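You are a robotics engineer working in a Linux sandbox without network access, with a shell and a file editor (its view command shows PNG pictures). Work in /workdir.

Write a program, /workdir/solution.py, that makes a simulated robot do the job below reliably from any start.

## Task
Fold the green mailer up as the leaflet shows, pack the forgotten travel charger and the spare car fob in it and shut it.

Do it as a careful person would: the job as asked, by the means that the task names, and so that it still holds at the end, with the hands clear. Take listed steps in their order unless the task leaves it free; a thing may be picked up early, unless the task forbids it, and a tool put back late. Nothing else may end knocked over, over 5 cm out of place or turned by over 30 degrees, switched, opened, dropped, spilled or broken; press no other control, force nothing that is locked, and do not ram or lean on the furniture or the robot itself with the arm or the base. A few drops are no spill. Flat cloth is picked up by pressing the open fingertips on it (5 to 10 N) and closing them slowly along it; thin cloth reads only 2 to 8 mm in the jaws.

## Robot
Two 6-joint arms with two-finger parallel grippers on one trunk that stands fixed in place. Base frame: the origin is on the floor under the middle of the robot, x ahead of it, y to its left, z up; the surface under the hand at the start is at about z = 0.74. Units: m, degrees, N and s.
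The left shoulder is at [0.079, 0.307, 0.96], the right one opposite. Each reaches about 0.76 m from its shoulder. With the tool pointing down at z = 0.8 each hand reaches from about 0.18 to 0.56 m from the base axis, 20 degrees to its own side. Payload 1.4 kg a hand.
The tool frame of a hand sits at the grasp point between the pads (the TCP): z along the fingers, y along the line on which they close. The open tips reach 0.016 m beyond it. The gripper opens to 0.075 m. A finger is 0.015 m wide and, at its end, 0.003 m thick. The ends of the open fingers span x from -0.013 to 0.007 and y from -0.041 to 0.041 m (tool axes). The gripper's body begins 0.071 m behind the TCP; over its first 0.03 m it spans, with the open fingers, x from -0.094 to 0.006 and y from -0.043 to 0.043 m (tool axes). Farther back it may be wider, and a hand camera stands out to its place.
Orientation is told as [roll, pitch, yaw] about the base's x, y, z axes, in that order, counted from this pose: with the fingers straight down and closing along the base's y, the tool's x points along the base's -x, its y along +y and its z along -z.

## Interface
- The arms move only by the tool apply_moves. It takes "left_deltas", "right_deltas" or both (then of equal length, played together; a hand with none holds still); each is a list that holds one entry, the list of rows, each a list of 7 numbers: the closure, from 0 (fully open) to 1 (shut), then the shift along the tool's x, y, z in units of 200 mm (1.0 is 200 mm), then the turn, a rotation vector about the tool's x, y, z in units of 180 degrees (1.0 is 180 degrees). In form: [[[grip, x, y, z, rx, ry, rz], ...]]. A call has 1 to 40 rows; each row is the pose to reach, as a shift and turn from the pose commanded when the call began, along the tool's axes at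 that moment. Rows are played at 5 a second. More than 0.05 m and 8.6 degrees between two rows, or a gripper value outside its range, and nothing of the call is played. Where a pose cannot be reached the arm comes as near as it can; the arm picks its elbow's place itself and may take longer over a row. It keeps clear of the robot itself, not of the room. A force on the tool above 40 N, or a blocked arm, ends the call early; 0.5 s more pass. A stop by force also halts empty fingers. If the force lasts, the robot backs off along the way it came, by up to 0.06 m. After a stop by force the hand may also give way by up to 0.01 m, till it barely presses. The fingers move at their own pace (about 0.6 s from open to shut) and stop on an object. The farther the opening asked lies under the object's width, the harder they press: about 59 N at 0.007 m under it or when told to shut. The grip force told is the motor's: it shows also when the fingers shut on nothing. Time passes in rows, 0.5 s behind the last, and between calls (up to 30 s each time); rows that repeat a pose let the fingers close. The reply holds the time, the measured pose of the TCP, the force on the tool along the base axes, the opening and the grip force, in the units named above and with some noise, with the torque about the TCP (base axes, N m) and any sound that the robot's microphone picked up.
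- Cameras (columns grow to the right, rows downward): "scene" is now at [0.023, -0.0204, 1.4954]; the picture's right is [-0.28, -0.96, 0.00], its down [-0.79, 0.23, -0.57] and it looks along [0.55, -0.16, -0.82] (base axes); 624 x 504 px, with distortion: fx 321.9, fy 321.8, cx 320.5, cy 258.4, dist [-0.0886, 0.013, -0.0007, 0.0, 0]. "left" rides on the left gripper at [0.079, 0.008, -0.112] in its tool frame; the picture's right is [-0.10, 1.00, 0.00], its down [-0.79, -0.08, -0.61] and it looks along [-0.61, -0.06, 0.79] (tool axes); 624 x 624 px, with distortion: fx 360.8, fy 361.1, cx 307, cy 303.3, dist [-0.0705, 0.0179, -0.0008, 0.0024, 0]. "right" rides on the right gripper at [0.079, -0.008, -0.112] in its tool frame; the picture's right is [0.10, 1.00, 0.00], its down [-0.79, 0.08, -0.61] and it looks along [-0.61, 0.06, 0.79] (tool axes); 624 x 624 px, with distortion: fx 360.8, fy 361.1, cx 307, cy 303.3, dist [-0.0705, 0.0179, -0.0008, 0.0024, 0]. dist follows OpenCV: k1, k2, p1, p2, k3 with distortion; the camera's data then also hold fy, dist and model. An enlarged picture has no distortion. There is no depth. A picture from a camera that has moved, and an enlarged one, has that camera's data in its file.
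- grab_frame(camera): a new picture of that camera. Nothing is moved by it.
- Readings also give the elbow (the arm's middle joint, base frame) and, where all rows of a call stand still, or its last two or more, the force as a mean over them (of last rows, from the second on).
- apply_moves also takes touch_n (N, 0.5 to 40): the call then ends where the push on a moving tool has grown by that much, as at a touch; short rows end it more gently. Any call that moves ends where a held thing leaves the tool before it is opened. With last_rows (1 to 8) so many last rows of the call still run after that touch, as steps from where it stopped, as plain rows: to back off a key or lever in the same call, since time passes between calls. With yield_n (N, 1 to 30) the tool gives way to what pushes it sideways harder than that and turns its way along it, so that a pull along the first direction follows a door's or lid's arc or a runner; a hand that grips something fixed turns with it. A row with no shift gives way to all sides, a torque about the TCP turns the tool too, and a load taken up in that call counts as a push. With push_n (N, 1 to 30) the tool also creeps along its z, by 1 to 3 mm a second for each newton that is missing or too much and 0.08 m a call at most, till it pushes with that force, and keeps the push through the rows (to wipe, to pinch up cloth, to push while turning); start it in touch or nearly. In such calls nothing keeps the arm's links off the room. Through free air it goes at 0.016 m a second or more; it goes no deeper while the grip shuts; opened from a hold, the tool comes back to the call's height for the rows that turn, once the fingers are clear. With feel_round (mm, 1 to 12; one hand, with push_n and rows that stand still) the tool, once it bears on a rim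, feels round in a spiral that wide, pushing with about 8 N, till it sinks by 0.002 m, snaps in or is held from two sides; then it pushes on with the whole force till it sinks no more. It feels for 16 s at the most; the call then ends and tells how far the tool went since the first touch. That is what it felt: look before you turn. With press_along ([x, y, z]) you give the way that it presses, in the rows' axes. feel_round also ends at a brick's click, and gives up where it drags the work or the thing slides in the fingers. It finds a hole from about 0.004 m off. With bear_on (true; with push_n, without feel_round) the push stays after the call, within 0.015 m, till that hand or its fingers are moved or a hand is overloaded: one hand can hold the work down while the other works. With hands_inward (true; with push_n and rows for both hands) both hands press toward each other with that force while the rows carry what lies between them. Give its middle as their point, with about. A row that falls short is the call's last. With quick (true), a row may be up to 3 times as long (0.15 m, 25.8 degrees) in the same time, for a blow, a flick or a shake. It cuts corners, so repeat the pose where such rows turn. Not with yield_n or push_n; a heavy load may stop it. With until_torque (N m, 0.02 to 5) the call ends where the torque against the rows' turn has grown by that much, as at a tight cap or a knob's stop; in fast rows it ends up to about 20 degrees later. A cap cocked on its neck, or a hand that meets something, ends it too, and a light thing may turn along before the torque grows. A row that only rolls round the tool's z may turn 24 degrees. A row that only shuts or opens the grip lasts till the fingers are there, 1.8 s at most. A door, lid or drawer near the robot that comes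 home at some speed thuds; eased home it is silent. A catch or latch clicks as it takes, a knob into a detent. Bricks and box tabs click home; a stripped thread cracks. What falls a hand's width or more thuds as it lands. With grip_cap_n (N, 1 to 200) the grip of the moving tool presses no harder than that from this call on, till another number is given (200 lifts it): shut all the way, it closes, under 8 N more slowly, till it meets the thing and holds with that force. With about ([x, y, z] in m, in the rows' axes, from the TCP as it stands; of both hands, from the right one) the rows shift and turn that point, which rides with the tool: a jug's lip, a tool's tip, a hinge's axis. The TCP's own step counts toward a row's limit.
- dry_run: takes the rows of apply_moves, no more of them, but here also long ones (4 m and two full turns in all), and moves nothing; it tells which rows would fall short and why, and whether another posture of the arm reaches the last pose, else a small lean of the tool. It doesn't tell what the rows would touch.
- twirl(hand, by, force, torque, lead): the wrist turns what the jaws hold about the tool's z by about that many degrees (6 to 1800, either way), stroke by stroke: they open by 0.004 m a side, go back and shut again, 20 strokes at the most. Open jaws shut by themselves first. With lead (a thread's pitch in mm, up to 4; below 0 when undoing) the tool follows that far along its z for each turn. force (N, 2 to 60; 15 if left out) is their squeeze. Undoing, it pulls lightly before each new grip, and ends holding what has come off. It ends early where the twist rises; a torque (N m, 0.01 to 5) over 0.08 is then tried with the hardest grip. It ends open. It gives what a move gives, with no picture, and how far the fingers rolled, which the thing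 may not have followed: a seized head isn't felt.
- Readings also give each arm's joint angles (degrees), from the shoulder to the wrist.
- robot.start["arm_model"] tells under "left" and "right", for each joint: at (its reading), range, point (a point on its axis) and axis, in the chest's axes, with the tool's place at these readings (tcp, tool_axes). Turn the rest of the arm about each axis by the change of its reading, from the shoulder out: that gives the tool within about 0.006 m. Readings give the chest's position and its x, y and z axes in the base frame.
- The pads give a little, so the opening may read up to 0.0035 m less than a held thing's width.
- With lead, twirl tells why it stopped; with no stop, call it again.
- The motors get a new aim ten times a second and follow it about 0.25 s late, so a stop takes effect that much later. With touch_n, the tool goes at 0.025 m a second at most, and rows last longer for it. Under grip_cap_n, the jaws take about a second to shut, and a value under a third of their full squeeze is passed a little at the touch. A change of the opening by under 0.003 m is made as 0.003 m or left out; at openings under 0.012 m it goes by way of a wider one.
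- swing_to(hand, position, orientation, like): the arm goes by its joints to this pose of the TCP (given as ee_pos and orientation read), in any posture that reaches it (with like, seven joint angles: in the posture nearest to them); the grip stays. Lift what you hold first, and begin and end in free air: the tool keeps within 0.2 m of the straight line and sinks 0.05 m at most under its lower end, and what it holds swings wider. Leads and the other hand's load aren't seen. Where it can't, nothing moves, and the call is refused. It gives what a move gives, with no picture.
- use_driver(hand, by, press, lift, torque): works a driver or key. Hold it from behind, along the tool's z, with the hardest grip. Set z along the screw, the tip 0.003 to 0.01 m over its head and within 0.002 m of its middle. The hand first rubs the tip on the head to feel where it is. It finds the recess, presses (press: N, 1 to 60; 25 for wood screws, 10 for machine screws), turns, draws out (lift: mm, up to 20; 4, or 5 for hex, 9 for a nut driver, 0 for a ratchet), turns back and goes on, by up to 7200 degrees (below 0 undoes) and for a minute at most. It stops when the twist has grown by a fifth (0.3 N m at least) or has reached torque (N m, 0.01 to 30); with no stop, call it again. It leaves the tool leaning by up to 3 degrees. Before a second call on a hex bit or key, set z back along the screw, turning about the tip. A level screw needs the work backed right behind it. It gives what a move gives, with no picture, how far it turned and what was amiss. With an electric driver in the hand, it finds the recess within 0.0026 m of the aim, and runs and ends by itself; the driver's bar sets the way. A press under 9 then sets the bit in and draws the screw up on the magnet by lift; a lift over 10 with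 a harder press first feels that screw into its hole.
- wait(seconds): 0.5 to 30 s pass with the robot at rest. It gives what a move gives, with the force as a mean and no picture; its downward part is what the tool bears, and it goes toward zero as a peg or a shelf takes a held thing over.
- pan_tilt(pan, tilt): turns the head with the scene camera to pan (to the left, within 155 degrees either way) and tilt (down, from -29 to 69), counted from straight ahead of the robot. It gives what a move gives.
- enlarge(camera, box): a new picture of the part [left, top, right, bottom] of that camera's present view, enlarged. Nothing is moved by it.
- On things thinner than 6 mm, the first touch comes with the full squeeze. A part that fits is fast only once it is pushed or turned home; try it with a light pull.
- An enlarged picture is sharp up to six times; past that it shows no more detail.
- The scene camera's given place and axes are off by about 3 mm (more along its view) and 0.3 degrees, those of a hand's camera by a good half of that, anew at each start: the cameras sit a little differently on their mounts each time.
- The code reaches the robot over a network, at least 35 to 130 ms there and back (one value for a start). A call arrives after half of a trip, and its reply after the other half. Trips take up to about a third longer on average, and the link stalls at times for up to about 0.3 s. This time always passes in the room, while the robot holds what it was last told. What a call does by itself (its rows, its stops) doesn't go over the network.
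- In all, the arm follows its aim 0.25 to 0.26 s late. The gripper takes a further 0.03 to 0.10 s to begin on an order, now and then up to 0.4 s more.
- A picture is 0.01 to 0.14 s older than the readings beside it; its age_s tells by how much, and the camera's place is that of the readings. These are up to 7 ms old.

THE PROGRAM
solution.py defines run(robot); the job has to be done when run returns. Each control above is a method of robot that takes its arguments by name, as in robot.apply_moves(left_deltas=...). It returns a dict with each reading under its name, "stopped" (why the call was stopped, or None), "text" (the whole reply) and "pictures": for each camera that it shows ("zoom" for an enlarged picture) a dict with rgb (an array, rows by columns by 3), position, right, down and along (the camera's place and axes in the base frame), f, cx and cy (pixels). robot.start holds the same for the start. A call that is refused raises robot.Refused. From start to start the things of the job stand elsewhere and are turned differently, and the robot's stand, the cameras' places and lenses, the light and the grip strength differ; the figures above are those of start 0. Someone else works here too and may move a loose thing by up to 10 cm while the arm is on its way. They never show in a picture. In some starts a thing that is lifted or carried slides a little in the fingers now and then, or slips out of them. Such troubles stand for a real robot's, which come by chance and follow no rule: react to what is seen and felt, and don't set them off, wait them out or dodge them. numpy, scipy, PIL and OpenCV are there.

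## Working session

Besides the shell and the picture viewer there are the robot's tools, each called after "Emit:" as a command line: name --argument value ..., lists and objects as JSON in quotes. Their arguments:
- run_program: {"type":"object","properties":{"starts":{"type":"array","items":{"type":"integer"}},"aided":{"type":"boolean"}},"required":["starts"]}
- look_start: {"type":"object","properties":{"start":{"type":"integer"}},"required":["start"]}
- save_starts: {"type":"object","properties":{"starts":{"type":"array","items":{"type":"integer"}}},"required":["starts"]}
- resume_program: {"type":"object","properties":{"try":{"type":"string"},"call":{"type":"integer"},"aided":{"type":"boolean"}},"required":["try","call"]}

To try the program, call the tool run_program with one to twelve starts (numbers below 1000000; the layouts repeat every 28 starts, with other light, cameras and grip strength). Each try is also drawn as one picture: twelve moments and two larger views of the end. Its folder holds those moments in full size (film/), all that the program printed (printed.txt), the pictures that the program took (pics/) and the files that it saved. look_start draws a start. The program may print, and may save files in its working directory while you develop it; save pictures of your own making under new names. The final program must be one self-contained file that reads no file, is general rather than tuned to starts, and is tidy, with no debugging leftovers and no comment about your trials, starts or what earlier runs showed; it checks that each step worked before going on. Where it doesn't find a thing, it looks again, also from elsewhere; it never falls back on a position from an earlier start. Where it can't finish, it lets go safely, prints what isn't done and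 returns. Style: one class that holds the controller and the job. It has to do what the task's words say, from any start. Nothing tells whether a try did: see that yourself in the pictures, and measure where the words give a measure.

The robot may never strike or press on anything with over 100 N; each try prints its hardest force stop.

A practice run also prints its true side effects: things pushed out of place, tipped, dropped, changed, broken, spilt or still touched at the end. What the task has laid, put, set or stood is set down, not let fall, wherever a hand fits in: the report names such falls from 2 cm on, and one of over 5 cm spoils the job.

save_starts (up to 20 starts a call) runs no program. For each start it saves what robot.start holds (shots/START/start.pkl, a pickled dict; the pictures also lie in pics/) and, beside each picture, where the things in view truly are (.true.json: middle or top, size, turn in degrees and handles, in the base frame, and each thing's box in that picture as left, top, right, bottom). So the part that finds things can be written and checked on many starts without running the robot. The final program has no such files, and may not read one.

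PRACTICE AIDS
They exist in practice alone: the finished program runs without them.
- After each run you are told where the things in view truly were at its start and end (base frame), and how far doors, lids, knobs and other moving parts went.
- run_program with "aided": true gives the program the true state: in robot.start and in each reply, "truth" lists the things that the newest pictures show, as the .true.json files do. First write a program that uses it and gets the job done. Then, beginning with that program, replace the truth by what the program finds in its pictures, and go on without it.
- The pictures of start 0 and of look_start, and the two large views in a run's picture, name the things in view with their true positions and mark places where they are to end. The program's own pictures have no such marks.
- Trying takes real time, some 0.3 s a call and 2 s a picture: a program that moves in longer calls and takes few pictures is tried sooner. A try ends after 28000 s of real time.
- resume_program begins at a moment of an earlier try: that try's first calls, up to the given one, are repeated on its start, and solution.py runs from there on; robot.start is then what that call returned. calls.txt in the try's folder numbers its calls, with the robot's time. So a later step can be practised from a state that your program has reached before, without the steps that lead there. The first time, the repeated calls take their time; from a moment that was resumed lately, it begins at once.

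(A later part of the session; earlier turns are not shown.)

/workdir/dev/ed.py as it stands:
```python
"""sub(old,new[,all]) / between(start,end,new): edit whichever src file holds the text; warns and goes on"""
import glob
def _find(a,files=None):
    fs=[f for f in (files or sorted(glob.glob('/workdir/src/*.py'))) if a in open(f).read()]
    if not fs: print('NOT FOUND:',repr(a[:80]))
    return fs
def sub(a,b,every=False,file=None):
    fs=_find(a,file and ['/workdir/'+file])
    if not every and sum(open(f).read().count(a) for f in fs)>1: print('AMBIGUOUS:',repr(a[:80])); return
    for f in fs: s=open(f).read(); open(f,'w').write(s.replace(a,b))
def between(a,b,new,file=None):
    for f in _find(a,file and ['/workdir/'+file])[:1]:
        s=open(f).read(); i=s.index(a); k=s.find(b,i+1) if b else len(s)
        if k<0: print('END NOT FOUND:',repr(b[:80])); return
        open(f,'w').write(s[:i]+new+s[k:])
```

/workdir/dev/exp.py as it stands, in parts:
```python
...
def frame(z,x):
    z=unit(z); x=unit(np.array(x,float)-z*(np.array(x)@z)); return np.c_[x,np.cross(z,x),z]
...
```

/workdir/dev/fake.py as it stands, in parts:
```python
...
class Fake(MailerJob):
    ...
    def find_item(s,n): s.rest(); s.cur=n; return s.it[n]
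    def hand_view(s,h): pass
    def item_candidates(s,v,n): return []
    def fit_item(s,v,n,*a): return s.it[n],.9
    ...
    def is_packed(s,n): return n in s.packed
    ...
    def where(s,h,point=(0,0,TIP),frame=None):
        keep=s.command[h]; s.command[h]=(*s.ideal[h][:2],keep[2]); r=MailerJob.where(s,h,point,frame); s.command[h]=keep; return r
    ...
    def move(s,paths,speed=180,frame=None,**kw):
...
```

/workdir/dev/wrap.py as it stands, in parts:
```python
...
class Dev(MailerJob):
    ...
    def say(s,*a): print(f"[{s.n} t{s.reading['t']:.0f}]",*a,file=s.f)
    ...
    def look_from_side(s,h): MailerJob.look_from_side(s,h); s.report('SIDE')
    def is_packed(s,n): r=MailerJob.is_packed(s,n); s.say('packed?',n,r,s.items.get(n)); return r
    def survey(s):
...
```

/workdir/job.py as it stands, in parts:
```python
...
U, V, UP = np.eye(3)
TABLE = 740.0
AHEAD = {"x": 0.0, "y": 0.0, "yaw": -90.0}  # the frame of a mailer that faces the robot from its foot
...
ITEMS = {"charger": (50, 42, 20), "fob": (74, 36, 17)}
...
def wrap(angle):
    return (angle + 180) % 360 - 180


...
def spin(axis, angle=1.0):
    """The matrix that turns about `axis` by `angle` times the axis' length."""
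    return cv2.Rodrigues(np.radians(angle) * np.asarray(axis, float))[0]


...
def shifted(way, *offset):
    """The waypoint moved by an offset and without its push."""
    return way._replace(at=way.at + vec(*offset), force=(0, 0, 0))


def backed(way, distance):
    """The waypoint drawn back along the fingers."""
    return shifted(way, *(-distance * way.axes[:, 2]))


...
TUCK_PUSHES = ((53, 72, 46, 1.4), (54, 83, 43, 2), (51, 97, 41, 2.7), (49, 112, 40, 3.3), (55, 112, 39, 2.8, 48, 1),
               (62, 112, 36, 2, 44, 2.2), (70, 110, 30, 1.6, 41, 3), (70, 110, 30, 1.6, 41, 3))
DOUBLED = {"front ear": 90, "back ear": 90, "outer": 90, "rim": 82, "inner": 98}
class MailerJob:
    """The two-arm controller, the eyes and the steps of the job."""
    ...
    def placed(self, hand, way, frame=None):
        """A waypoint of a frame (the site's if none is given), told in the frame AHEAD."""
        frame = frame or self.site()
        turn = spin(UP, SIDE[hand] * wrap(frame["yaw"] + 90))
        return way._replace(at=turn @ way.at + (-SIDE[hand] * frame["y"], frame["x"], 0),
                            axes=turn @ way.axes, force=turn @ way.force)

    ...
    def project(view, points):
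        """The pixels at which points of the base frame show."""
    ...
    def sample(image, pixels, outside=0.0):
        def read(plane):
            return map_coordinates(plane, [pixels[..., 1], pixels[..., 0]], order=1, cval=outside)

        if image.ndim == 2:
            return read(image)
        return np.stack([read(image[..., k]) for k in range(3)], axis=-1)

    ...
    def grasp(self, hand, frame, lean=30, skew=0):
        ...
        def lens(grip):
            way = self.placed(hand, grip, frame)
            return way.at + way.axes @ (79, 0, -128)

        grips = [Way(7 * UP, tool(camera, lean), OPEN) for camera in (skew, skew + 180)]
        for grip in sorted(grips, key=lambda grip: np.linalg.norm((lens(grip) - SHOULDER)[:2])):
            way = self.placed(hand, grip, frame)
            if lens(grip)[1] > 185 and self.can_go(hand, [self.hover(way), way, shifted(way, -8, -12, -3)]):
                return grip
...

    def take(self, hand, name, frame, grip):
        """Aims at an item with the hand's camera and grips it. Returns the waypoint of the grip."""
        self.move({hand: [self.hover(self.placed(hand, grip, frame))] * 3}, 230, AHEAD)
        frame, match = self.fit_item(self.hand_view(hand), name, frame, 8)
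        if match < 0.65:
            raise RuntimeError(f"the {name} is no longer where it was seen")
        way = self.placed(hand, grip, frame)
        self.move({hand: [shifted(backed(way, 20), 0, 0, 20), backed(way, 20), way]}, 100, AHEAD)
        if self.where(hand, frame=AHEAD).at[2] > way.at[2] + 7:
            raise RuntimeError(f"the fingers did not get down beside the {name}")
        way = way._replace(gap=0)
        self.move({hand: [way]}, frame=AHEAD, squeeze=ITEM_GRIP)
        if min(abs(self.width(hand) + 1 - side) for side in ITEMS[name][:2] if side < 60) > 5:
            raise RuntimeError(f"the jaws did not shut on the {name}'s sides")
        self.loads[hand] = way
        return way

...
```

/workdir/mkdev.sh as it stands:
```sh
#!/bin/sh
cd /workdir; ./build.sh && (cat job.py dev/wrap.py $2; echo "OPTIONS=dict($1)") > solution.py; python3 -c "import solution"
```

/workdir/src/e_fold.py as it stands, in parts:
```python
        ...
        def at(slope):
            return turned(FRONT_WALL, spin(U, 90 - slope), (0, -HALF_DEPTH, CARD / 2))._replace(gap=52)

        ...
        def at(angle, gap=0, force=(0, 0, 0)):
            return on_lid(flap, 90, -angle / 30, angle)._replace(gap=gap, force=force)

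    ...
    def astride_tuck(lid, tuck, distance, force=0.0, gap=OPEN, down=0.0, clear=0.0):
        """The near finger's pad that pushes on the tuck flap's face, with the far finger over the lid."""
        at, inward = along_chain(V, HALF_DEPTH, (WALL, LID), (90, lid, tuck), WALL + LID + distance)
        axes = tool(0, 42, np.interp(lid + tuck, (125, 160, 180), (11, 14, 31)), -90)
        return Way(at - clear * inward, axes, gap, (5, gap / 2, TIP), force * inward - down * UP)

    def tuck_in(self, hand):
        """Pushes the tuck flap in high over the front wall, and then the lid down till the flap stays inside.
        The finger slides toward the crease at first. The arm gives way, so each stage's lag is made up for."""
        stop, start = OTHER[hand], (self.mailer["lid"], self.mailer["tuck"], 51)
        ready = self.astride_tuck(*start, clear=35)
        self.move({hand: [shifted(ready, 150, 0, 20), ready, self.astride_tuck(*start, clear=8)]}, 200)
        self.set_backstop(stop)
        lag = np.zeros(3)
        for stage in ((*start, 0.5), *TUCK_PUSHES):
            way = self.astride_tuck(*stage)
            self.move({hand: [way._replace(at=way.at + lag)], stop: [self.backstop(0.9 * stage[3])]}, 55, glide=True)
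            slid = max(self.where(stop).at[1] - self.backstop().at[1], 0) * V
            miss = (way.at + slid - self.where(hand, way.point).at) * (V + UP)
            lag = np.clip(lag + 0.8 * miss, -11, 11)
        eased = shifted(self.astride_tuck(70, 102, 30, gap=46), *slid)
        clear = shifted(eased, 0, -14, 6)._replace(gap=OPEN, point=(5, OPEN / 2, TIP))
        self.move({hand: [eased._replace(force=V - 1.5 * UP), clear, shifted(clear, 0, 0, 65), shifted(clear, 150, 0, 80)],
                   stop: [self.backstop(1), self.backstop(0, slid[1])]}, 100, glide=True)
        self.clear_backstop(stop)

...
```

```bash
cd /workdir && sed -n '1,64p;262,317p' src/c_eyes.py; sed -n '1,96p' src/d_track.py; grep -n "def hand_view" -A12 src/*.py
```

```text
    # ------------------------------------------------------------------ pictures

    def take_view(self, camera, picture):
        """A picture with its camera's data in mm and with maps of where it is green or wood-coloured."""
        rgb = cv2.GaussianBlur(picture["rgb"].astype(np.float32), (0, 0), 0.7) + 4
        red, green, blue = rgb[..., 0], rgb[..., 1], rgb[..., 2]
        rival = np.maximum(red, 0.95 * blue)
        view = {
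            "rgb": rgb,
            "place": 1000 * vec(*picture["position"]),
            "axes": np.array([picture["right"], picture["down"], picture["along"]], float),
            "focal": vec(picture["f"], picture.get("fy", picture["f"])),
            "centre": vec(picture["cx"], picture["cy"]),
            "dist": vec(*picture.get("dist", [0] * 5)),
            "green": np.clip(((green - rival) / (green + rival) - 0.02) / 0.13, 0, 1),
        }
        if camera != "scene" or camera not in self.wood:
            grid = np.array([(x, y, TABLE) for x in range(340, 640, 10) for y in range(-450, 450, 10)])
            pixels = self.project(view, grid)
            colours = self.sample(rgb, pixels)[self.sample(view["green"], pixels, 1) < 0.3]
            if len(colours) > 50:
                bright = colours[:, 0] > 0.6 * np.percentile(colours[:, 0], 80)
                self.wood[camera] = np.median(colours[bright], axis=0)
        wood = view["wood"] = self.wood.get(camera, np.median(rgb, axis=(0, 1)))
        warmth = (red - blue) / (red + blue) > 0.5 * (wood[0] - wood[2]) / (wood[0] + wood[2])
        view["warm"] = (warmth & (red > 0.45 * wood[0]) & (view["green"] < 0.5)).astype(np.float32)
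        return view

    def grab(self, camera="scene"):
        return self.take_view(camera, self.call("grab_frame", camera=camera)["pictures"][camera])

    def enlarge(self, points, view=None):
        """An enlarged part of the scene camera's view that holds these points."""
        view = view or self.overview
        pixels = self.project(view, points)
        size = vec(*view["green"].shape[::-1])
        half = size / 2 * np.clip((np.ptp(pixels, axis=0) / size).max(), 0.17, 1)
        middle = np.clip((pixels.min(axis=0) + pixels.max(axis=0)) / 2, half, size - half)
        box = [int(edge) for edge in (*(middle - half), *(middle + half))]
        return self.take_view("scene", self.call("enlarge", camera="scene", box=box)["pictures"]["zoom"])

    @staticmethod
    def project(view, points):
        """The pixels at which points of the base frame show."""
        local = (points - view["place"]) @ view["axes"].T
        flat = np.clip(local[..., :2] / np.maximum(local[..., 2:], 1.0), -2, 2)
        x, y = flat[..., 0], flat[..., 1]
        k1, k2, p1, p2, k3 = view["dist"]
        r2 = np.minimum(x * x + y * y, 2.5)
        scale = 1 + r2 * (k1 + r2 * (k2 + r2 * k3))
        bent = np.stack([x * scale + 2 * p1 * x * y + p2 * (r2 + 2 * x * x),
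                         y * scale + p1 * (r2 + 2 * y * y) + 2 * p2 * x * y], axis=-1)
        return view["centre"] + view["focal"] * bent

    @staticmethod
    def sample(image, pixels, outside=0.0):
        def read(plane):
            return map_coordinates(plane, [pixels[..., 1], pixels[..., 0]], order=1, cval=outside)

        if image.ndim == 2:
            return read(image)
        return np.stack([read(image[..., k]) for k in range(3)], axis=-1)

    @staticmethod

    @staticmethod
    def item_pixels(view, name):
        """Where the picture is white like the charger or black like the fob."""
        colour = view["rgb"] / view["wood"]
        if name == "charger":
            wood_tint = np.log(view["wood"][0] / view["wood"][2])
            mask = (np.log(colour[..., 2] / colour[..., 0]) > 0.42 * wood_tint) & (colour[..., 2] > 0.9)
        else:
            mask = colour[..., :2].max(axis=-1) < 0.5
        return (mask & (view["green"] < 0.5)).astype(np.float32)

    def item_candidates(self, view, name):
        """Middles of the patches that have the item's colour and about its size, the likeliest first."""
        length, width, height = ITEMS[name]
        mask = (self.table_map(view, self.item_pixels(view, name), height / 2) > 0.5).astype(np.uint8)
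        mask = cv2.morphologyEx(cv2.morphologyEx(mask, cv2.MORPH_CLOSE, np.ones((2, 2))),
                                cv2.MORPH_OPEN, np.ones((4, 4)))
        ground = self.table_map(view, np.maximum(view["warm"], view["green"]), height / 2)
        count, labels, stats, _ = cv2.connectedComponentsWithStats(mask)
        found = []
        for label in range(1, count):
            size = stats[label, 4] * 16 / (length * width)
            patch = (labels == label).astype(np.uint8)
            ring = cv2.dilate(patch, np.ones((11, 11))) > cv2.dilate(patch, np.ones((5, 5)))
            middle = self.cells[patch > 0].mean(axis=0)
            within_reach = np.hypot(middle[0] - SHOULDER[1], abs(middle[1]) - SHOULDER[0]) < 720
            if 0.4 < size < 2.2 and ground[ring].mean() > 0.65 and self.room[ring].max() > 0 and within_reach:
                found.append((abs(np.log(size / 1.2)) - ground[ring].mean(), *middle))
        return [vec(*entry[1:]) for entry in sorted(found)]

    def fit_item(self, view, name, frame, turn=90):
        """Fits the item's block to the picture near a frame: its frame and how well it matches (0 to 1).
        Its top has to show in the item's colour; its sides, which lie in the shade, may."""
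        length, width, height = ITEMS[name]
        top = np.array([(a * (length / 2 - 1 - c), b * (width / 2 - 5 + c), height - 1)
                        for a in (-1, 1) for b in (-1, 1) for c in (0, 4)])
        block = np.vstack([top, top * (1.04, 1.04, 0)])

        def cover(points, pose):
            mask = np.zeros(view["green"].shape, np.uint8)
            pixels = self.project(view, points @ spin(UP, pose[2]).T + (pose[0], pose[1], TABLE))
            return cv2.fillConvexPoly(mask, cv2.convexHull(np.round(8 * pixels).astype(np.int32)), 1, shift=3) > 0

        def match(pose):
            face = cover(top, pose)
            return np.count_nonzero(face & seen) / max(np.count_nonzero(face | (seen & ~cover(block, pose))), 1)

        pose = vec(frame["x"], frame["y"], frame["yaw"])
        near = cover(np.array([62 * heading(angle) + 10 * UP for angle in range(0, 360, 20)]), pose)
        seen = cv2.morphologyEx(self.item_pixels(view, name), cv2.MORPH_CLOSE, np.ones((7, 7))) * near
        seen = cv2.morphologyEx(seen, cv2.MORPH_OPEN, np.ones((7, 7))) > 0
        for spans in ((18, 18, turn), (6, 6, turn), (3, 3, 8)):
            for axis, span in enumerate(spans):
                pose = max(pose + np.outer(np.linspace(-span, span, 25), np.eye(3)[axis]), key=match)
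        return dict(zip(("x", "y", "yaw"), pose)), match(pose)
    # ------------------------------------------------------------------ keeping track

    def glances(self):
        """Yields the usual view of the table, and then views with the head and the hands elsewhere."""
        yield self.grab()
        for pan, way in ((0, REST._replace(at=vec(300, 290, 290))), (30, REST), (-30, REST)):
            self.move(dict.fromkeys(HANDS, [way]), 230, AHEAD)
            self.call("pan_tilt", pan=pan, tilt=HEAD_TILT)
            view = self.grab()
            try:
                yield view
            finally:
                self.call("pan_tilt", pan=0, tilt=HEAD_TILT)

    def survey(self):
        """Finds the flat mailer and the free room on the table, and chooses where to fold."""
        self.rest()
        self.call("pan_tilt", pan=0, tilt=HEAD_TILT)
        self.mailer = next(filter(None, map(self.find_blank, self.glances())), None)
        if self.mailer is None:
            raise RuntimeError("no flat green mailer is to be seen")
        self.overview = self.grab()
        self.look()
        self.read_table(self.overview)
        self.lid_hand = "right" if abs(wrap(self.mailer["yaw"])) > 90 else "left"
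        self.goal = {"x": np.clip(self.front_edge + 80, 397, 420), "y": 40 * SIDE[self.lid_hand],
                     "yaw": -90 - 90 * SIDE[self.lid_hand]}

    def relocate(self):
        """Searches the whole picture for a mailer that may have moved far."""
        view = self.grab()
        for span in (130, 40):
            self.mailer = self.scan(view, self.mailer, {
                key: (self.mailer[key] - span * scale, self.mailer[key] + span * scale)
                for key, scale in (("x", 1), ("y", 1), ("yaw", 0.35))})

    def look(self, ranges=None):
        """Brings the mailer's state up to date. `ranges` names the creases that have been worked on."""
        ranges = {name: span for name, span in (ranges or {}).items() if name not in self.fixed}
        for again in (False, True):
            if again:
                self.relocate()
            corners = np.vstack(self.outlines(self.mailer))
            view = self.enlarge(np.vstack([corners + (35, 35, 20), corners - (35, 35, 0)]))
            loose = [name for name in CREASES if name not in self.fixed]
            state = {**self.mailer, **{name: 0.0 for name in loose if abs(self.mailer[name]) < 5}}
            spread = {"x": 10, "y": 10, "yaw": 3}
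            spread.update({name: 2.5 if state[name] == 0 else 6 for name in loose})
            spread.update(dict.fromkeys(ranges, 8))
            state = self.scan(view, state, ranges)
            state = self.refine(view, state, spread)[0]
            state = self.scan(view, state, ranges)
            state, _, support = self.refine(view, state, spread)
            plain = (self.silhouette(view, state) > 0) & ~self.label_pixels(view, state)
            wood_share = cv2.morphologyEx(view["warm"], cv2.MORPH_OPEN, np.ones((7, 7)))[plain].mean()
            if wood_share < 0.08 and sum(support.values()) > 25:
                self.mailer = state
                return
        raise RuntimeError("the mailer does not look as it should")

    def look_from_side(self, hand):
        """Reads the angles of the lid and the tuck flap with a hand's camera, as the head sees the flap badly."""
        self.move({hand: [SIDE_VIEW] * 2})
        view = self.hand_view(hand)
        self.stand_by(hand)
        state = self.scan(view, {**self.mailer, **dict.fromkeys(CAMERA_SHIFT + CAMERA_TURN, 0.0)}, {"tuck": (20, 120)})
        state = self.refine(view, state, {**dict.fromkeys(CAMERA_SHIFT, 4), **dict.fromkeys(CAMERA_TURN, 1),
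                                          "lid": 5, "tuck": 10})[0]
        self.mailer.update(lid=state["lid"] + 1, tuck=state["tuck"])

    def apart(self, frame):
        """How far the mailer is from a frame, and how far it is turned from it."""
        return (np.hypot(frame["x"] - self.mailer["x"], frame["y"] - self.mailer["y"]),
                abs(wrap(frame["yaw"] - self.mailer["yaw"])))

    def near_goal(self, distance, angle):
        return all(np.less(self.apart(self.goal), (distance, angle)))

    def toward_goal(self, share):
        """The mailer's state a share of the way to its goal."""
        way = {key: self.goal[key] - self.mailer[key] for key in ("x", "y", "yaw")}
        way["yaw"] = wrap(way["yaw"])
        return {**self.mailer, **{key: self.mailer[key] + share * part for key, part in way.items()}}

    def find_item(self, name):
        """Looks for an item on the table: its place as a frame with u along its length."""
        self.rest()
        for view in self.glances():
            for middle in self.item_candidates(view, name)[:4]:
                close = self.enlarge(middle + 70 * np.array([U, V, -U, -V]), view)
                frame, match = self.fit_item(close, name, {"x": middle[0], "y": middle[1], "yaw": 0})
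                if match > 0.75:
                    return frame
        raise RuntimeError(f"the {name} is not to be seen")

    # ------------------------------------------------------------------ handling the items
src/b_arms.py:266:    def hand_view(self, hand):
src/b_arms.py-267-        """A picture of a hand's camera with the place that it truly has, as far as that is known."""
src/b_arms.py-268-        picture = self.call("grab_frame", camera=hand)["pictures"][hand]
src/b_arms.py-269-        tcp, axes = self.read_pose(hand)
src/b_arms.py-270-        joints = self.read_joints(hand)
src/b_arms.py-271-        mount = ((1000 * vec(*picture["position"]) - tcp) @ axes,
src/b_arms.py-272-                 np.array([picture["right"], picture["down"], picture["along"]]) @ axes)
src/b_arms.py-273-        place, rows = self.true_camera(hand, self.errors[hand], joints, mount)
src/b_arms.py-274-        picture = dict(picture, position=place / 1000, right=rows[0], down=rows[1], along=rows[2])
src/b_arms.py-275-        return dict(self.take_view(hand, picture), joints=joints, mount=mount)
src/b_arms.py-276-
src/b_arms.py-277-    def sight_blank(self, hand):
src/b_arms.py-278-        """Works out from the flat mailer where a hand's camera is, and notes that."""
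```

```bash
cd /workdir && PYTHONPATH=dev python3 - <<'X'
from ed import *
sub("(70, 110, 30, 1.6, 41, 3), (70, 110, 30, 1.6, 41, 3))","(69, 110, 30, 1.6, 41, 3), (75, 108, 22, 1.6, 33, 3))")
sub("self.astride_tuck(70, 102, 30, gap=46)","self.astride_tuck(75, 98, 22, gap=39)")
between("        if match < 0.65:\n            raise RuntimeError(f\"the {name} is no longer","        if self.where(hand, frame=AHEAD).at[2] > way.at[2] + 7:",'''        way = self.placed(hand, grip, frame)
        if match > 0.65:
            self.move({hand: [shifted(backed(way, 20), 0, 0, 20)] * 2}, 130, AHEAD)
        if match <= 0.65 or self.is_gone(self.hand_view(hand), name, frame):
            raise RuntimeError(f"the {name} is no longer where it was seen")
        self.move({hand: [backed(way, 20), way]}, 100, AHEAD)
''')
sub("    def take(self, hand, name, frame, grip):",'''    def is_gone(self, view, name, frame):
        """Whether bare table shows where an item's top should be."""
        top = ITEMS[name] * np.array([(u, v, 1) for u in np.linspace(-0.4, 0.4, 9) for v in np.linspace(-0.3, 0.3, 5)])
        pixels = self.project(view, top @ spin(UP, frame["yaw"]).T + (frame["x"], frame["y"], TABLE))
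        return self.sample(view["warm"], pixels).mean() > 0.3

    def take(self, hand, name, frame, grip):''')
sub("    def is_packed(s,n): r=","    def is_gone(s,*a): r=MailerJob.is_gone(s,*a); s.say('gone?',r); return r\n    def is_packed(s,n): r=",file='dev/wrap.py')
sub("    def hand_view(s,h): pass","    def hand_view(s,h): pass\n    def is_gone(s,*a): return False",file='dev/fake.py')
X
./build.sh; sed -n '1,214p' src/e_fold.py
```

```text
    # ------------------------------------------------------------------ the flat mailer

    def drag(self):
        """One stroke of two pressing fingertips that takes the flat mailer toward its goal."""
        mailer, turn = self.mailer, wrap(self.goal["yaw"] - self.mailer["yaw"])
        forward_reach = max(np.vstack(self.outlines(dict(mailer, x=0, yaw=yaw)))[:, 0].max()
                            for yaw in mailer["yaw"] + np.linspace(0, np.clip(turn, -45, 45), 5))
        start = vec(mailer["x"], mailer["y"], 0) + 12 * heading(mailer["yaw"] + 90)
        end = vec(min(self.goal["x"], self.back_limit - 15 - forward_reach), self.goal["y"], 0)
        shift = end + 12 * heading(self.goal["yaw"] + 90) - start
        slack = 25 / max(np.linalg.norm(shift) + 1.8 * abs(turn), 10)  # the fingers travel a little in vain
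        stroke_turn, stroke_shift = (1.45 + slack) * turn, (1.05 + slack) * shift
        gain = min(1, 62 / (abs(stroke_turn) + 1e-6), 120 / (np.linalg.norm(stroke_shift) + 1e-6))
        frames = [dict(zip("xy", start + share * gain * stroke_shift), yaw=(share - 0.5) * gain * stroke_turn - 90)
                  for share in np.linspace(0, 1, 5)]
        strokes = {}
        for hand in HANDS:
            points = [self.placed(hand, Way(vec(104, 0, CARD), np.eye(3)), frame).at for frame in frames]
            for tilt, toward in ((20, 0), *((tilt, bearing(SHOULDER - points[2])) for tilt in (20, 33, 46))):
                strokes[hand] = [Way(point, tool(-90, 0, tilt, toward), force=3.5 * unit(point - last) - 7 * UP)
                                 for point, last in zip(points, points[:1] + points)]
                if min(self.plan(hand, way)[1] for way in strokes[hand] + [shifted(strokes[hand][0], 0, 0, 50)]) > 6:
                    break
        self.move({hand: [shifted(stroke[0], 0, 0, 50)] for hand, stroke in strokes.items()}, 230, AHEAD)
        self.move({hand: [shifted(stroke[0], 0, 0, 9), *stroke, stroke[-1]._replace(force=-3.5 * UP),
                          shifted(stroke[-1], 0, 0, 20)] for hand, stroke in strokes.items()}, 65, AHEAD)
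        self.move({hand: [shifted(stroke[-1], 80, 0, 80)] for hand, stroke in strokes.items()}, 230, AHEAD)
        self.mailer = dict(mailer, x=mailer["x"] + gain * shift[0], y=mailer["y"] + gain * shift[1],
                           yaw=mailer["yaw"] + 0.8 * gain * turn)
        self.relocate()

    def pry(self, hand, edge, roll):
        """Kinks up a flat flap that ends at u = edge: one finger pins the card behind the crease, the
        other grips the edge, and the hand rolls."""
        def edge_finger(u, z, force=(0, 0, 0), tilt=10):
            return Way(vec(u, 0, z), tool(-90, 0, tilt), OPEN, (0, -OPEN / 2, TIP), force)

        def pinning_finger(tilt, gap, width, force):
            return Way(vec(edge - 76.5, 0, CARD), tool(-90, 0, tilt), gap, (0, width / 2 + 1.5, TIP), force)

        landing = edge_finger(edge + 8, 0, -2 * UP)
        self.move({hand: [edge_finger(edge + 8, 30)]}, 230)
        self.move({hand: [edge_finger(edge + 8, 6), landing]}, 60)
        self.feel_table(hand, landing)
        self.move({hand: [edge_finger(edge + 8, 0, -0.8 * UP), edge_finger(edge - 1, 0, -0.8 * UP - U)]}, 50)
        edge = self.where(hand, landing.point).at[0]
        press = -27 * UP - 1.2 * U
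        self.move({hand: [edge_finger(edge, 0, -1.5 * UP - 1.2 * U, 4.2), pinning_finger(4.2, OPEN, OPEN, press)]}, 80)
        self.move({hand: [pinning_finger(4.2, 0, OPEN, press)]}, squeeze=LIGHT_GRIP)
        gripped = width = self.width(hand)
        if gripped > 55:
            edge += 74 - gripped
            self.move({hand: [pinning_finger(-roll * 74 / gripped, 0, gripped - 2, -27 * UP)]}, 60, squeeze=LIGHT_GRIP)
            width = self.width(hand)
        tilt = -13 if gripped > 55 else 4
        self.move({hand: [pinning_finger(tilt - 1, 0, width, -27 * UP), pinning_finger(tilt, OPEN, width, -13 * UP),
                          shifted(pinning_finger(tilt, OPEN, OPEN, 0), 4, 0, 20)]}, 60, squeeze=LIGHT_GRIP)
        self.stand_by(hand, camera=-90)

    def wedge(self, hand, flap, edge, v=0):
        """Slides the shut fingers under a kinked-up flap that ends at u = edge."""
        rise = np.clip(self.mailer[flap] / 2 - 2, 2, 4.5)
        landing = Way(vec(edge + 14, v, 2.5), tool(-90, 0, 55), force=-1.5 * UP)
        self.move({hand: [shifted(landing, 0, 0, 45)]}, 230)
        self.move({hand: [shifted(landing, 0, 0, 7.5), landing]}, 60)
        self.feel_table(hand, landing)
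        self.move({hand: [shifted(landing, 0, 0, rise), shifted(landing, -29, 0, rise)]}, 45)

    def pin_base(self, hand, way, force):
        self.move({hand: [shifted(way, 0, 0, 40)]}, 200)
        self.move({hand: [shifted(way, 0, 0, 9), way, way._replace(force=-force * UP)]}, 80)

    @staticmethod
    def behind_wall(angles, distance, tilt, force=0.0, v=0):
        """Shut fingers that push on a wall of the mailer that lies sideways, or on the lid beyond it."""
        at, inward = along_chain(U, HALF_DEPTH, (WALL, LID), angles, distance)
        return Way(at + v * V, tool(-90, 0, tilt), force=force * inward)

    def overbend_wall(self, hand, tilts, distance, v=0):
        """Pushes a wall far past upright and keeps it there, so that it springs back to about upright."""
        def pushes(angles, effort):
            return [self.behind_wall([angle], distance, np.interp(angle, list(tilts), list(tilts.values())),
                                     effort * np.interp(angle, (15, 50, 70, 147), (0.3, 1.5, 2.5, 5.7)), v)
                    for angle in angles]

        self.move({hand: pushes(tilts, 1)}, 80)
        self.wait(9)
        self.move({hand: pushes((125, 100, 75, 55), 0)}, 100)

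    def raise_back_wall(self):
        """Lifts the lid till the fingers fit behind the back wall, and folds that."""
        hand, holder = self.lid_hand, OTHER[self.lid_hand]
        pin = Way(vec(30, 0, CARD), tool(-90, 0, 53))

        def free(u, z, tilt, lean=0):
            return Way(vec(u, 0, z), tool(-90, lean, tilt))

        self.pin_base(holder, pin, 15)
        if self.mailer["back"] < 28:
            self.wedge(hand, "tuck", HALF_DEPTH + WALL + LID + TUCK)
            self.move({hand: [self.behind_wall((3, 3, 14), 222, 62, 0.3), self.behind_wall((10, 9, 15), 212, 72, 0.4),
                              free(222, 74, 80, 8), free(190, 78, 80, 4)]}, 100)
            self.move({hand: [self.behind_wall((40, 20), 156, 78, 0.6), self.behind_wall((60, 25), 162, 74, 0.8),
                              self.behind_wall((80, 30), 168, 70, 1)]}, 120)
            approach = [self.behind_wall((55, 20), 160, 72), self.behind_wall((32, 6), 150, 78)]
        else:
            approach = [free(310, 60, 70)]
        self.move({hand: approach + [free(150, 50, 77), free(108, 19, 71)]}, 120)
        self.overbend_wall(hand, {35: 72, 50: 74, 70: 70, 90: 60, 110: 54, 125: 49, 147: 45}, 52)
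        self.move({hand: [free(170, 60, 65), free(240, 90, 55)],
                   holder: [shifted(pin, 0, 0, 27), shifted(pin, 30, 0, 60)]}, 200)
        self.stand_by(camera=-90)

    @staticmethod
    def over_lid():
        """The way by which the hand on the lid's side gets over the standing lid to the base."""
        return [Way(vec(200, -20, 210), tool(-90, 20, 25)), Way(vec(170, -30, 268), tool(-90, 35, 10)),
                Way(vec(10, -30, 268), tool(-90, 35)), Way(vec(10, -20, 150), tool(-90, 40))]

    def raise_front_wall(self):
        hand, holder = OTHER[self.lid_hand], self.lid_hand
        pin = Way(vec(15, -10, 7), tool(-90, 35))
        self.move({holder: self.over_lid()}, 230)
        self.pin_base(holder, pin, 11)
        self.wedge(hand, "front", HALF_DEPTH + WALL, -16)
        self.overbend_wall(hand, {15: 58, 30: 62, 50: 62, 70: 60, 90: 56, 110: 54, 125: 52, 147: 50}, 54, -16)
        self.move({hand: [Way(vec(160, -20, 80), tool(-90, 0, 45))], holder: [shifted(pin, -5, 0, 35)]}, 150)
        self.move({holder: self.over_lid()[::-1]}, 230)
        self.stand_by(camera=-90)

    def turn_round(self):
        """Takes the mailer by its front wall and turns it to face the robot."""
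        self.release()
        if abs(wrap(self.mailer["yaw"] + 90)) > 45:
            self.move({self.lid_hand: self.over_lid()[:3]}, 230)
        self.hold(self.lid_hand, "front wall")

    # ------------------------------------------------------------------ holding the mailer

    def holds_card(self, hand):
        """Whether the jaws have shut on card. They are given more time if they are still wide."""
        if self.width(hand) > 11:
            self.wait(1)
        return 0.8 < self.width(hand) < 14

    def pinch(self, hand, way, frame=None):
        self.move({hand: [way._replace(gap=0)] * 4}, frame=frame)
        if not self.holds_card(hand):
            raise RuntimeError(f"the {hand} hand missed its hold on the mailer")
        return way._replace(gap=0)

    def pinch_front_wall(self, hand):
        """Pinches the front wall, leaning out a little so that its ears swing clear of the side walls."""
        def at(slope):
            return turned(FRONT_WALL, spin(U, 90 - slope), (0, -HALF_DEPTH, CARD / 2))._replace(gap=52)

        found = at(self.mailer["front"])._replace(axes=FRONT_WALL.axes)
        self.move({hand: [shifted(found, 0, 0, 110), found]}, 150, self.mailer)
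        return self.pinch(hand, at(88 if self.rolled else 86), self.mailer)

    def pinch_lid(self, hand):
        """Pinches the lid's top corner and stands the back wall up by it."""
        found = on_lid(LID_CORNER, self.mailer["back"], self.mailer["lid"])._replace(axes=LID_CORNER.axes, gap=66)
        upright = on_lid(LID_CORNER, 88 if self.rolled else 86, 1)._replace(gap=66)
        self.move({hand: [shifted(backed(upright, 85), 50, -20, 0), backed(found, 80), found, upright]})
        return self.pinch(hand, upright)

    def draw_to_goal(self, hand, way):
        """Slides the mailer to its goal by a part that the hand pinches."""
        frames = [self.toward_goal(share) for share in np.linspace(0, 1, 7)]
        self.move({hand: [self.placed(hand, shifted(way, 0, 0, 1), frame) for frame in frames]}, 75, AHEAD)
        self.mailer = frames[-1]

    def hold(self, hand, part):
        """Has a hand pinch a part of the mailer and press it onto the table, at its goal if it has strayed."""
        if self.held and self.held[:2] == (hand, part):
            return
        self.release()
        if part == "lid" and not self.near_goal(25, 8):
            self.hold("left" if self.mailer["y"] > 0 else "right", "front wall")
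            self.release()
        way = self.pinch_lid(hand) if part == "lid" else self.pinch_front_wall(hand)
        if part != "lid" and not self.near_goal(8, 3):
            self.draw_to_goal(hand, way)
        self.move({hand: [way._replace(force=-6 * UP)] * 2}, 70)
        self.held = Hold(hand, part, self.where(hand)._replace(force=-6 * UP), self.site())
        self.look()

    def let_go(self, hand, part, squeeze=FULL_GRIP):
        """Takes the load off a hand that pinches the mailer, opens it and draws it back."""
        here = self.where(hand)._replace(gap=0)
        opened = here._replace(gap=50 if part == "lid" else 34)
        clear = backed(opened, 90) if part == "lid" else shifted(opened, 0, 0, 75)
        self.move({hand: [here, here, opened, opened, opened, clear]}, squeeze=squeeze)
        self.stand_by(hand)

    def release(self):
        if self.held:
            held, self.held = self.held, None
            self.let_go(held.hand, held.part)
            self.look()

    # ------------------------------------------------------------------ ears and side walls

    def overbend_flap(self, hand, hinge, facing, reach, top, effort):
        """Pushes an upright flap round its crease to the angle `top` and keeps it there. `facing` is 1
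        for a flap at the back and -1 for one at the front."""
        def push(angle, force=0.0, distance=0.0):
            outward = heading(facing * (90 - angle))
            at = hinge + (reach + angle / 14) * heading(-facing * angle) + (5.5 + distance) * outward
            axes = tool(-90, 0.4 * max(angle - 70, 0), 60) if facing > 0 else tool(0, 47)
            return Way(at, axes, force=-force * outward)

        ready = push(0, distance=14)
```

```bash
cd /workdir && python3 dev/fake.py all 2>&1 | grep -v "^The mailer is folded" | cut -c1-70 | awk '{print $1,$2,$6,$7,$8,$9,$10}' | tr '\n' ';' | cut -c1-1500; ./mkdev.sh ""; cp -r src tmp/src_060
```

```text
0 raise [7/13] arms tip/fin 18@12 ;0 raise [8/7] arms tip/fin 23@0 ;0 t517 (8, 'raise the back wall',;1 clear of the way [2/12] l:leaflet;1 clear of the way [3/4] l:leaflet;1 clear of the way [4/4] l:leaflet;1 clear of the way [5/1] l:leaflet;1 clear of the way [6/8] l:leaflet;1 raise [7/13] arms tip/fin 18@12 ;1 raise [8/7] arms tip/fin 23@0 ;1 t515 (8, 'raise the back wall',;2 raise [7/13] arms fin/tip 20@12 ;2 raise [8/7] arms fin/tip 24@0 ;2 t517 (8, 'raise the back wall',;3 raise [7/13] arms tip/fin 18@12 ;3 raise [8/7] arms tip/fin 23@0 ;3 t523 (8, 'raise the back wall',;4 raise [7/13] arms tip/fin 18@12 ;4 raise [8/7] arms tip/fin 23@0 ;4 t535 (8, 'raise the back wall',;5 raise [7/13] arms tip/fin 18@12 ;5 raise [8/7] arms tip/fin 23@0 ;5 t523 (8, 'raise the back wall',;6 raise [7/13] arms fin/tip 20@12 ;6 raise [8/7] arms fin/tip 24@0 ;6 t531 (8, 'raise the back wall',;7 raise [7/13] arms fin/tip 20@12 ;7 raise [8/7] arms fin/tip 24@0 ;7 t517 (7, 'raise the back wall',;MARGIN 8 wall 6 right 3 [218.;8 raise [7/13] arms tip/fin 18@12 ;8 raise [8/7] arms tip/fin 23@0 ;8 t523 (3, 'raise the back wall',;9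 raise [7/13] arms tip/fin 18@12 ;9 raise [8/7] arms tip/fin 23@0 ;9 t519 (8, 'raise the back wall',;10 raise [7/13] arms fin/tip 20@12 ;10 raise [8/7] arms fin/tip 24@0 ;10 t522 (8, 'raise the back wall',;11 raise [7/13] arms fin/tip 20@12 ;11 raise [8/7] arms fin/tip 24@0 ;11 t509 (8, 'raise the back wall',;12 raise [7/13] arms tip/fin 18@12 ;12 raise [8/7] arms tip/fin 
```

```bash
cd /workdir && python3 dev/fake.py all > tmp/fake_all.txt 2>&1; grep -c "^The mailer is folded" tmp/fake_all.txt; grep -v "^The mailer is folded\|raise the back wall \[\| t5[0-9][0-9] \|arms " tmp/fake_all.txt | cut -c1-150 | head -20
```

```text
28
  1 clear the charger out of the way [2/12] l:leaflet -14@9
  1 clear the charger out of the way [3/4] l:leaflet -17@2
  1 clear the charger out of the way [4/4] l:leaflet -25@3
  1 clear the charger out of the way [5/1] l:leaflet -10@0
  1 clear the charger out of the way [6/8] l:leaflet -10@0
  MARGIN 8 raise the back wall 6 right 3 [218. 430.  67.] [-12.  70.  65.  85.  23. -42.]
  13 clear the charger out of the way [4/3] l:plate 15@1
  17 clear the charger out of the way [4/4] l:leaflet 12@3
```

Emit:
run_program --starts '[197,198,200,202,203,204,206,207,208,210,216,220]' --aided true

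```text
start 197: the program ran to its end; ended at 749 s after 659 calls; force stops 0; side effects: none; picture: runs/060_start197/film.png
truly, at the start (base frame, m): green mailer middle [0.464, -0.056, 0.741], turned -115.0 degrees; forgotten travel charger middle [0.629, 0.214, 0.75], turned 74.0 degrees; green mailer inside top [0.468, -0.058, 0.743], turned -115.0 degrees; spare car fob middle [0.567, -0.364, 0.748], turned -41.0 degrees; green mailer right front ear middle [0.332, -0.125, 0.741], turned to -0.0 degrees (shut 90.0, open 0.0); green mailer right outer wall middle [0.408, -0.174, 0.741], turned to -0.0 degrees (shut 90.0, open 0.0); green mailer right wall top middle [0.393, -0.207, 0.741], turned to 0.0 degrees (shut 90.0, open 0.0); green mailer right inner wall middle [0.377, -0.24, 0.741], turned to 0.0 degrees (shut 90.0, open 0.0); green mailer right back ear middle [0.494, -0.202, 0.741], turned to 0.0 degrees (shut 90.0, open 0.0); green mailer front wall middle [0.382, -0.017, 0.741], turned to 0.0 degrees (shut 90.0, open 0.0); green mailer back wall middle [0.547, -0.096, 0.741], turned to -0.0 degrees (shut 90.0, open 0.0); green mailer right lid wing middle [0.58, -0.233, 0.741], turned to 0.0 degrees (shut 90.0, open 0.0); green mailer left front ear middle [0.434, 0.089, 0.741], turned to -0.0 degrees (shut 90.0, open 0.0); green mailer lid middle [0.627, -0.134, 0.741], turned to -0.0 degrees (shut 90.0, open 0.0); green mailer left outer wall middle [0.52, 0.061, 0.741], turned to -0.0 degrees (shut 90.0, open 0.0); green mailer left back ear middle [0.596, 0.012, 0.741], turned to 0.0 degrees (shut 90.0, open 0.0)
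truly, at the end (base frame, m): green mailer middle [0.353, 0.013, 0.741], turned -101.0 degrees; forgotten travel charger middle [0.354, 0.048, 0.753], turned -10.0 degrees; green mailer left wall top middle [0.37, 0.104, 0.809], turned to 83.0 degrees (shut 90.0, open 0.0); green mailer left lid wing middle [0.366, 0.096, 0.826], turned to 91.6 degrees (shut 90.0, open 0.0); green mailer left front ear middle [0.34, 0.11, 0.773], turned to 89.5 degrees (shut 90.0, open 0.0); green mailer left outer wall middle [0.371, 0.107, 0.775], turned to 89.6 degrees (shut 90.0, open 0.0); green mailer left inner wall middle [0.37, 0.1, 0.776], turned to 96.3 degrees (shut 90.0, open 0.0); green mailer right wall top middle [0.335, -0.079, 0.809], turned to 89.7 degrees (shut 90.0, open 0.0); green mailer right lid wing middle [0.335, -0.068, 0.826], turned to 96.2 degrees (shut 90.0, open 0.0)
truly, parts that move: green mailer right front ear turns from 90 (shut) to 0 (open) degrees: -0 at the start, -4.8 to 153.5 on the way, 89.5 at the end; green mailer right outer wall turns from 90 (shut) to 0 (open) degrees: -0 at the start, -0.7 to 90.4 on the way, 89.6 at the end; green mailer right wall top turns from 90 (shut) to 0 (open) degrees: 0 at the start, 0 to 98.1 on the way, 89.7 at the end; green mailer right inner wall turns from 90 (shut) to 0 (open) degrees: 0 at the start, 0 to 108.6 on the way, 89.7 at the end; green mailer right back ear turns from 90 (shut) to 0 (open) degrees: 0 at the start, -7 to 159.6 on the way, 89.5 at the end; green mailer front wall turns from 90 (shut) to 0 (open) degrees: 0 at the start, 0 to 137.2 on the way, 90.8 at the end; green mailer back wall turns from 90 (shut) to 0 (open) degrees: -0 at the start, -0 to 138.4 on the way, 91.1 at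 the end; green mailer right lid wing turns from 90 (shut) to 0 (open) degrees: 0 at the start, 0 to 164.9 on the way, 96.2 at the end
Not done: shut the lid and all after it (it did not work in several tries).

start 198: the program ran to its end; ended at 801 s after 681 calls; force stops 0; side effects: none; picture: runs/060_start198/film.png
truly, at the start (base frame, m): green mailer middle [0.442, -0.286, 0.741], turned 2.0 degrees; forgotten travel charger middle [0.364, 0.239, 0.75], turned -120.0 degrees; green mailer inside top [0.442, -0.282, 0.743], turned 2.0 degrees; spare car fob middle [0.404, -0.559, 0.748], turned 173.0 degrees; green mailer left front ear middle [0.327, -0.381, 0.741], turned to -0.0 degrees (shut 90.0, open 0.0); green mailer left inner wall middle [0.239, -0.295, 0.741], turned to 0.0 degrees (shut 90.0, open 0.0); green mailer left wall top middle [0.275, -0.293, 0.741], turned to 0.0 degrees (shut 90.0, open 0.0); green mailer left outer wall middle [0.312, -0.292, 0.741], turned to -0.0 degrees (shut 90.0, open 0.0); green mailer front wall middle [0.446, -0.377, 0.741], turned to 0.0 degrees (shut 90.0, open 0.0); green mailer tuck flap middle [0.431, -0.02, 0.741], turned to -0.0 degrees (shut 90.0, open 0.0)
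truly, at the end (base frame, m): green mailer middle [0.348, 0.027, 0.741], turned -97.0 degrees; forgotten travel charger middle [0.356, 0.058, 0.753], turned 172.0 degrees; green mailer left wall top middle [0.359, 0.12, 0.809], turned to 87.1 degrees (shut 90.0, open 0.0); green mailer left lid wing middle [0.356, 0.11, 0.83], turned to 94.6 degrees (shut 90.0, open 0.0); green mailer left front ear middle [0.327, 0.124, 0.774], turned to 89.5 degrees (shut 90.0, open 0.0); green mailer left outer wall middle [0.359, 0.123, 0.775], turned to 89.6 degrees (shut 90.0, open 0.0); green mailer left inner wall middle [0.358, 0.116, 0.776], turned to 92.3 degrees (shut 90.0, open 0.0)
truly, parts that move: green mailer left front ear turns from 90 (shut) to 0 (open) degrees: -0 at the start, -10.1 to 149.9 on the way, 89.5 at the end; green mailer left inner wall turns from 90 (shut) to 0 (open) degrees: 0 at the start, 0 to 105.3 on the way, 92.3 at the end; green mailer left wall top turns from 90 (shut) to 0 (open) degrees: 0 at the start, 0 to 98.3 on the way, 87.1 at the end; green mailer left outer wall turns from 90 (shut) to 0 (open) degrees: -0 at the start, -0 to 90.4 on the way, 89.6 at the end; green mailer front wall turns from 90 (shut) to 0 (open) degrees: 0 at the start, 0 to 139.9 on the way, 89.6 at the end; green mailer tuck flap turns from 90 (shut) to 0 (open) degrees: -0 at the start, -0 to 137 on the way, 77.4 at the end; green mailer left back ear turns from 90 (shut) to 0 (open) degrees: 0 at the start, -6.3 to 160.3 on the way, 89.5 at the end; green mailer right front ear turns from 90 (shut) to 0 (open) degrees: -0 at the start, -10.1 to 153.9 on the way, 89.5 at the end
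shut the lid: a move was cut short: stopped in row 1 (left hand): the held thing left the tool; the commanded pose is now the measured one
Not done: shut the lid and all after it (it did not work in several tries).

start 200: the program ran to its end; ended at 827 s after 765 calls; force stops 0; side effects: none; picture: runs/060_start200/film.png
truly, at the start (base frame, m): green mailer middle [0.38, -0.023, 0.741], turned -94.0 degrees; forgotten travel charger middle [0.517, 0.191, 0.75], turned -83.0 degrees; green mailer inside top [0.384, -0.023, 0.743], turned -94.0 degrees; spare car fob middle [0.415, -0.405, 0.748], turned -149.0 degrees; green mailer right inner wall middle [0.367, -0.226, 0.741], turned to 0.0 degrees (shut 90.0, open 0.0); green mailer right wall top middle [0.37, -0.19, 0.741], turned to 0.0 degrees (shut 90.0, open 0.0); green mailer right outer wall middle [0.372, -0.153, 0.741], turned to -0.0 degrees (shut 90.0, open 0.0); green mailer right back ear middle [0.462, -0.147, 0.741], turned to 0.0 degrees (shut 90.0, open 0.0); green mailer right front ear middle [0.283, -0.136, 0.741], turned to -0.0 degrees (shut 90.0, open 0.0); green mailer right lid wing middle [0.553, -0.144, 0.741], turned to 0.0 degrees (shut 90.0, open 0.0); green mailer back wall middle [0.471, -0.029, 0.741], turned to -0.0 degrees (shut 90.0, open 0.0); green mailer front wall middle [0.29, -0.017, 0.741], turned to 0.0 degrees (shut 90.0, open 0.0); green mailer lid middle [0.56, -0.035, 0.741], turned to -0.0 degrees (shut 90.0, open 0.0); green mailer left inner wall middle [0.393, 0.18, 0.741], turned to 0.0 degrees (shut 90.0, open 0.0); green mailer left wall top middle [0.391, 0.143, 0.741], turned to 0.0 degrees (shut 90.0, open 0.0); green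 mailer left front ear middle [0.298, 0.101, 0.741], turned to -0.0 degrees (shut 90.0, open 0.0)
truly, at the end (base frame, m): green mailer middle [0.36, 0.056, 0.741], turned -93.0 degrees; forgotten travel charger middle [0.363, 0.091, 0.753], turned -4.0 degrees; spare car fob middle [0.365, 0.023, 0.751], turned 178.0 degrees; green mailer left wall top middle [0.365, 0.149, 0.809], turned to 81.1 degrees (shut 90.0, open 0.0); green mailer left lid wing middle [0.368, 0.138, 0.839], turned to 94.8 degrees (shut 90.0, open 0.0); green mailer left front ear middle [0.333, 0.151, 0.774], turned to 89.5 degrees (shut 90.0, open 0.0); green mailer left outer wall middle [0.365, 0.152, 0.775], turned to 89.7 degrees (shut 90.0, open 0.0); green mailer left inner wall middle [0.365, 0.145, 0.777], turned to 98.2 degrees (shut 90.0, open 0.0); green mailer tuck flap middle [0.324, 0.058, 0.884], turned to 82.1 degrees (shut 90.0, open 0.0)
truly, parts that move: green mailer right inner wall turns from 90 (shut) to 0 (open) degrees: 0 at the start, 0 to 108.5 on the way, 94.2 at the end; green mailer right wall top turns from 90 (shut) to 0 (open) degrees: 0 at the start, -0.1 to 99 on the way, 85.2 at the end; green mailer right outer wall turns from 90 (shut) to 0 (open) degrees: -0 at the start, -0 to 90.4 on the way, 89.6 at the end; green mailer right back ear turns from 90 (shut) to 0 (open) degrees: 0 at the start, -8.2 to 168.6 on the way, 89.5 at the end; green mailer right front ear turns from 90 (shut) to 0 (open) degrees: -0 at the start, -8.5 to 146.7 on the way, 89.5 at the end; green mailer right lid wing turns from 90 (shut) to 0 (open) degrees: 0 at the start, 0 to 162.5 on the way, 94.3 at the end; green mailer back wall turns from 90 (shut) to 0 (open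) degrees: -0 at the start, -0 to 139 on the way, 90.3 at the end; green mailer front wall turns from 90 (shut) to 0 (open) degrees: 0 at the start, 0 to 139.1 on the way, 89.6 at the end
roll in the right side: the side wall does not close
pack the fob: a move was cut short: stopped in row 8 (right hand): the held thing left the tool; the commanded pose is now the measured one
shut the lid: a move was cut short: stopped in row 1 (left hand): the held thing left the tool; the commanded pose is now the measured one
Not done: shut the lid and all after it (it did not work in several tries).

start 202: the program ran to its end; ended at 687 s after 607 calls; force stops 0; side effects: none; picture: runs/060_start202/film.png
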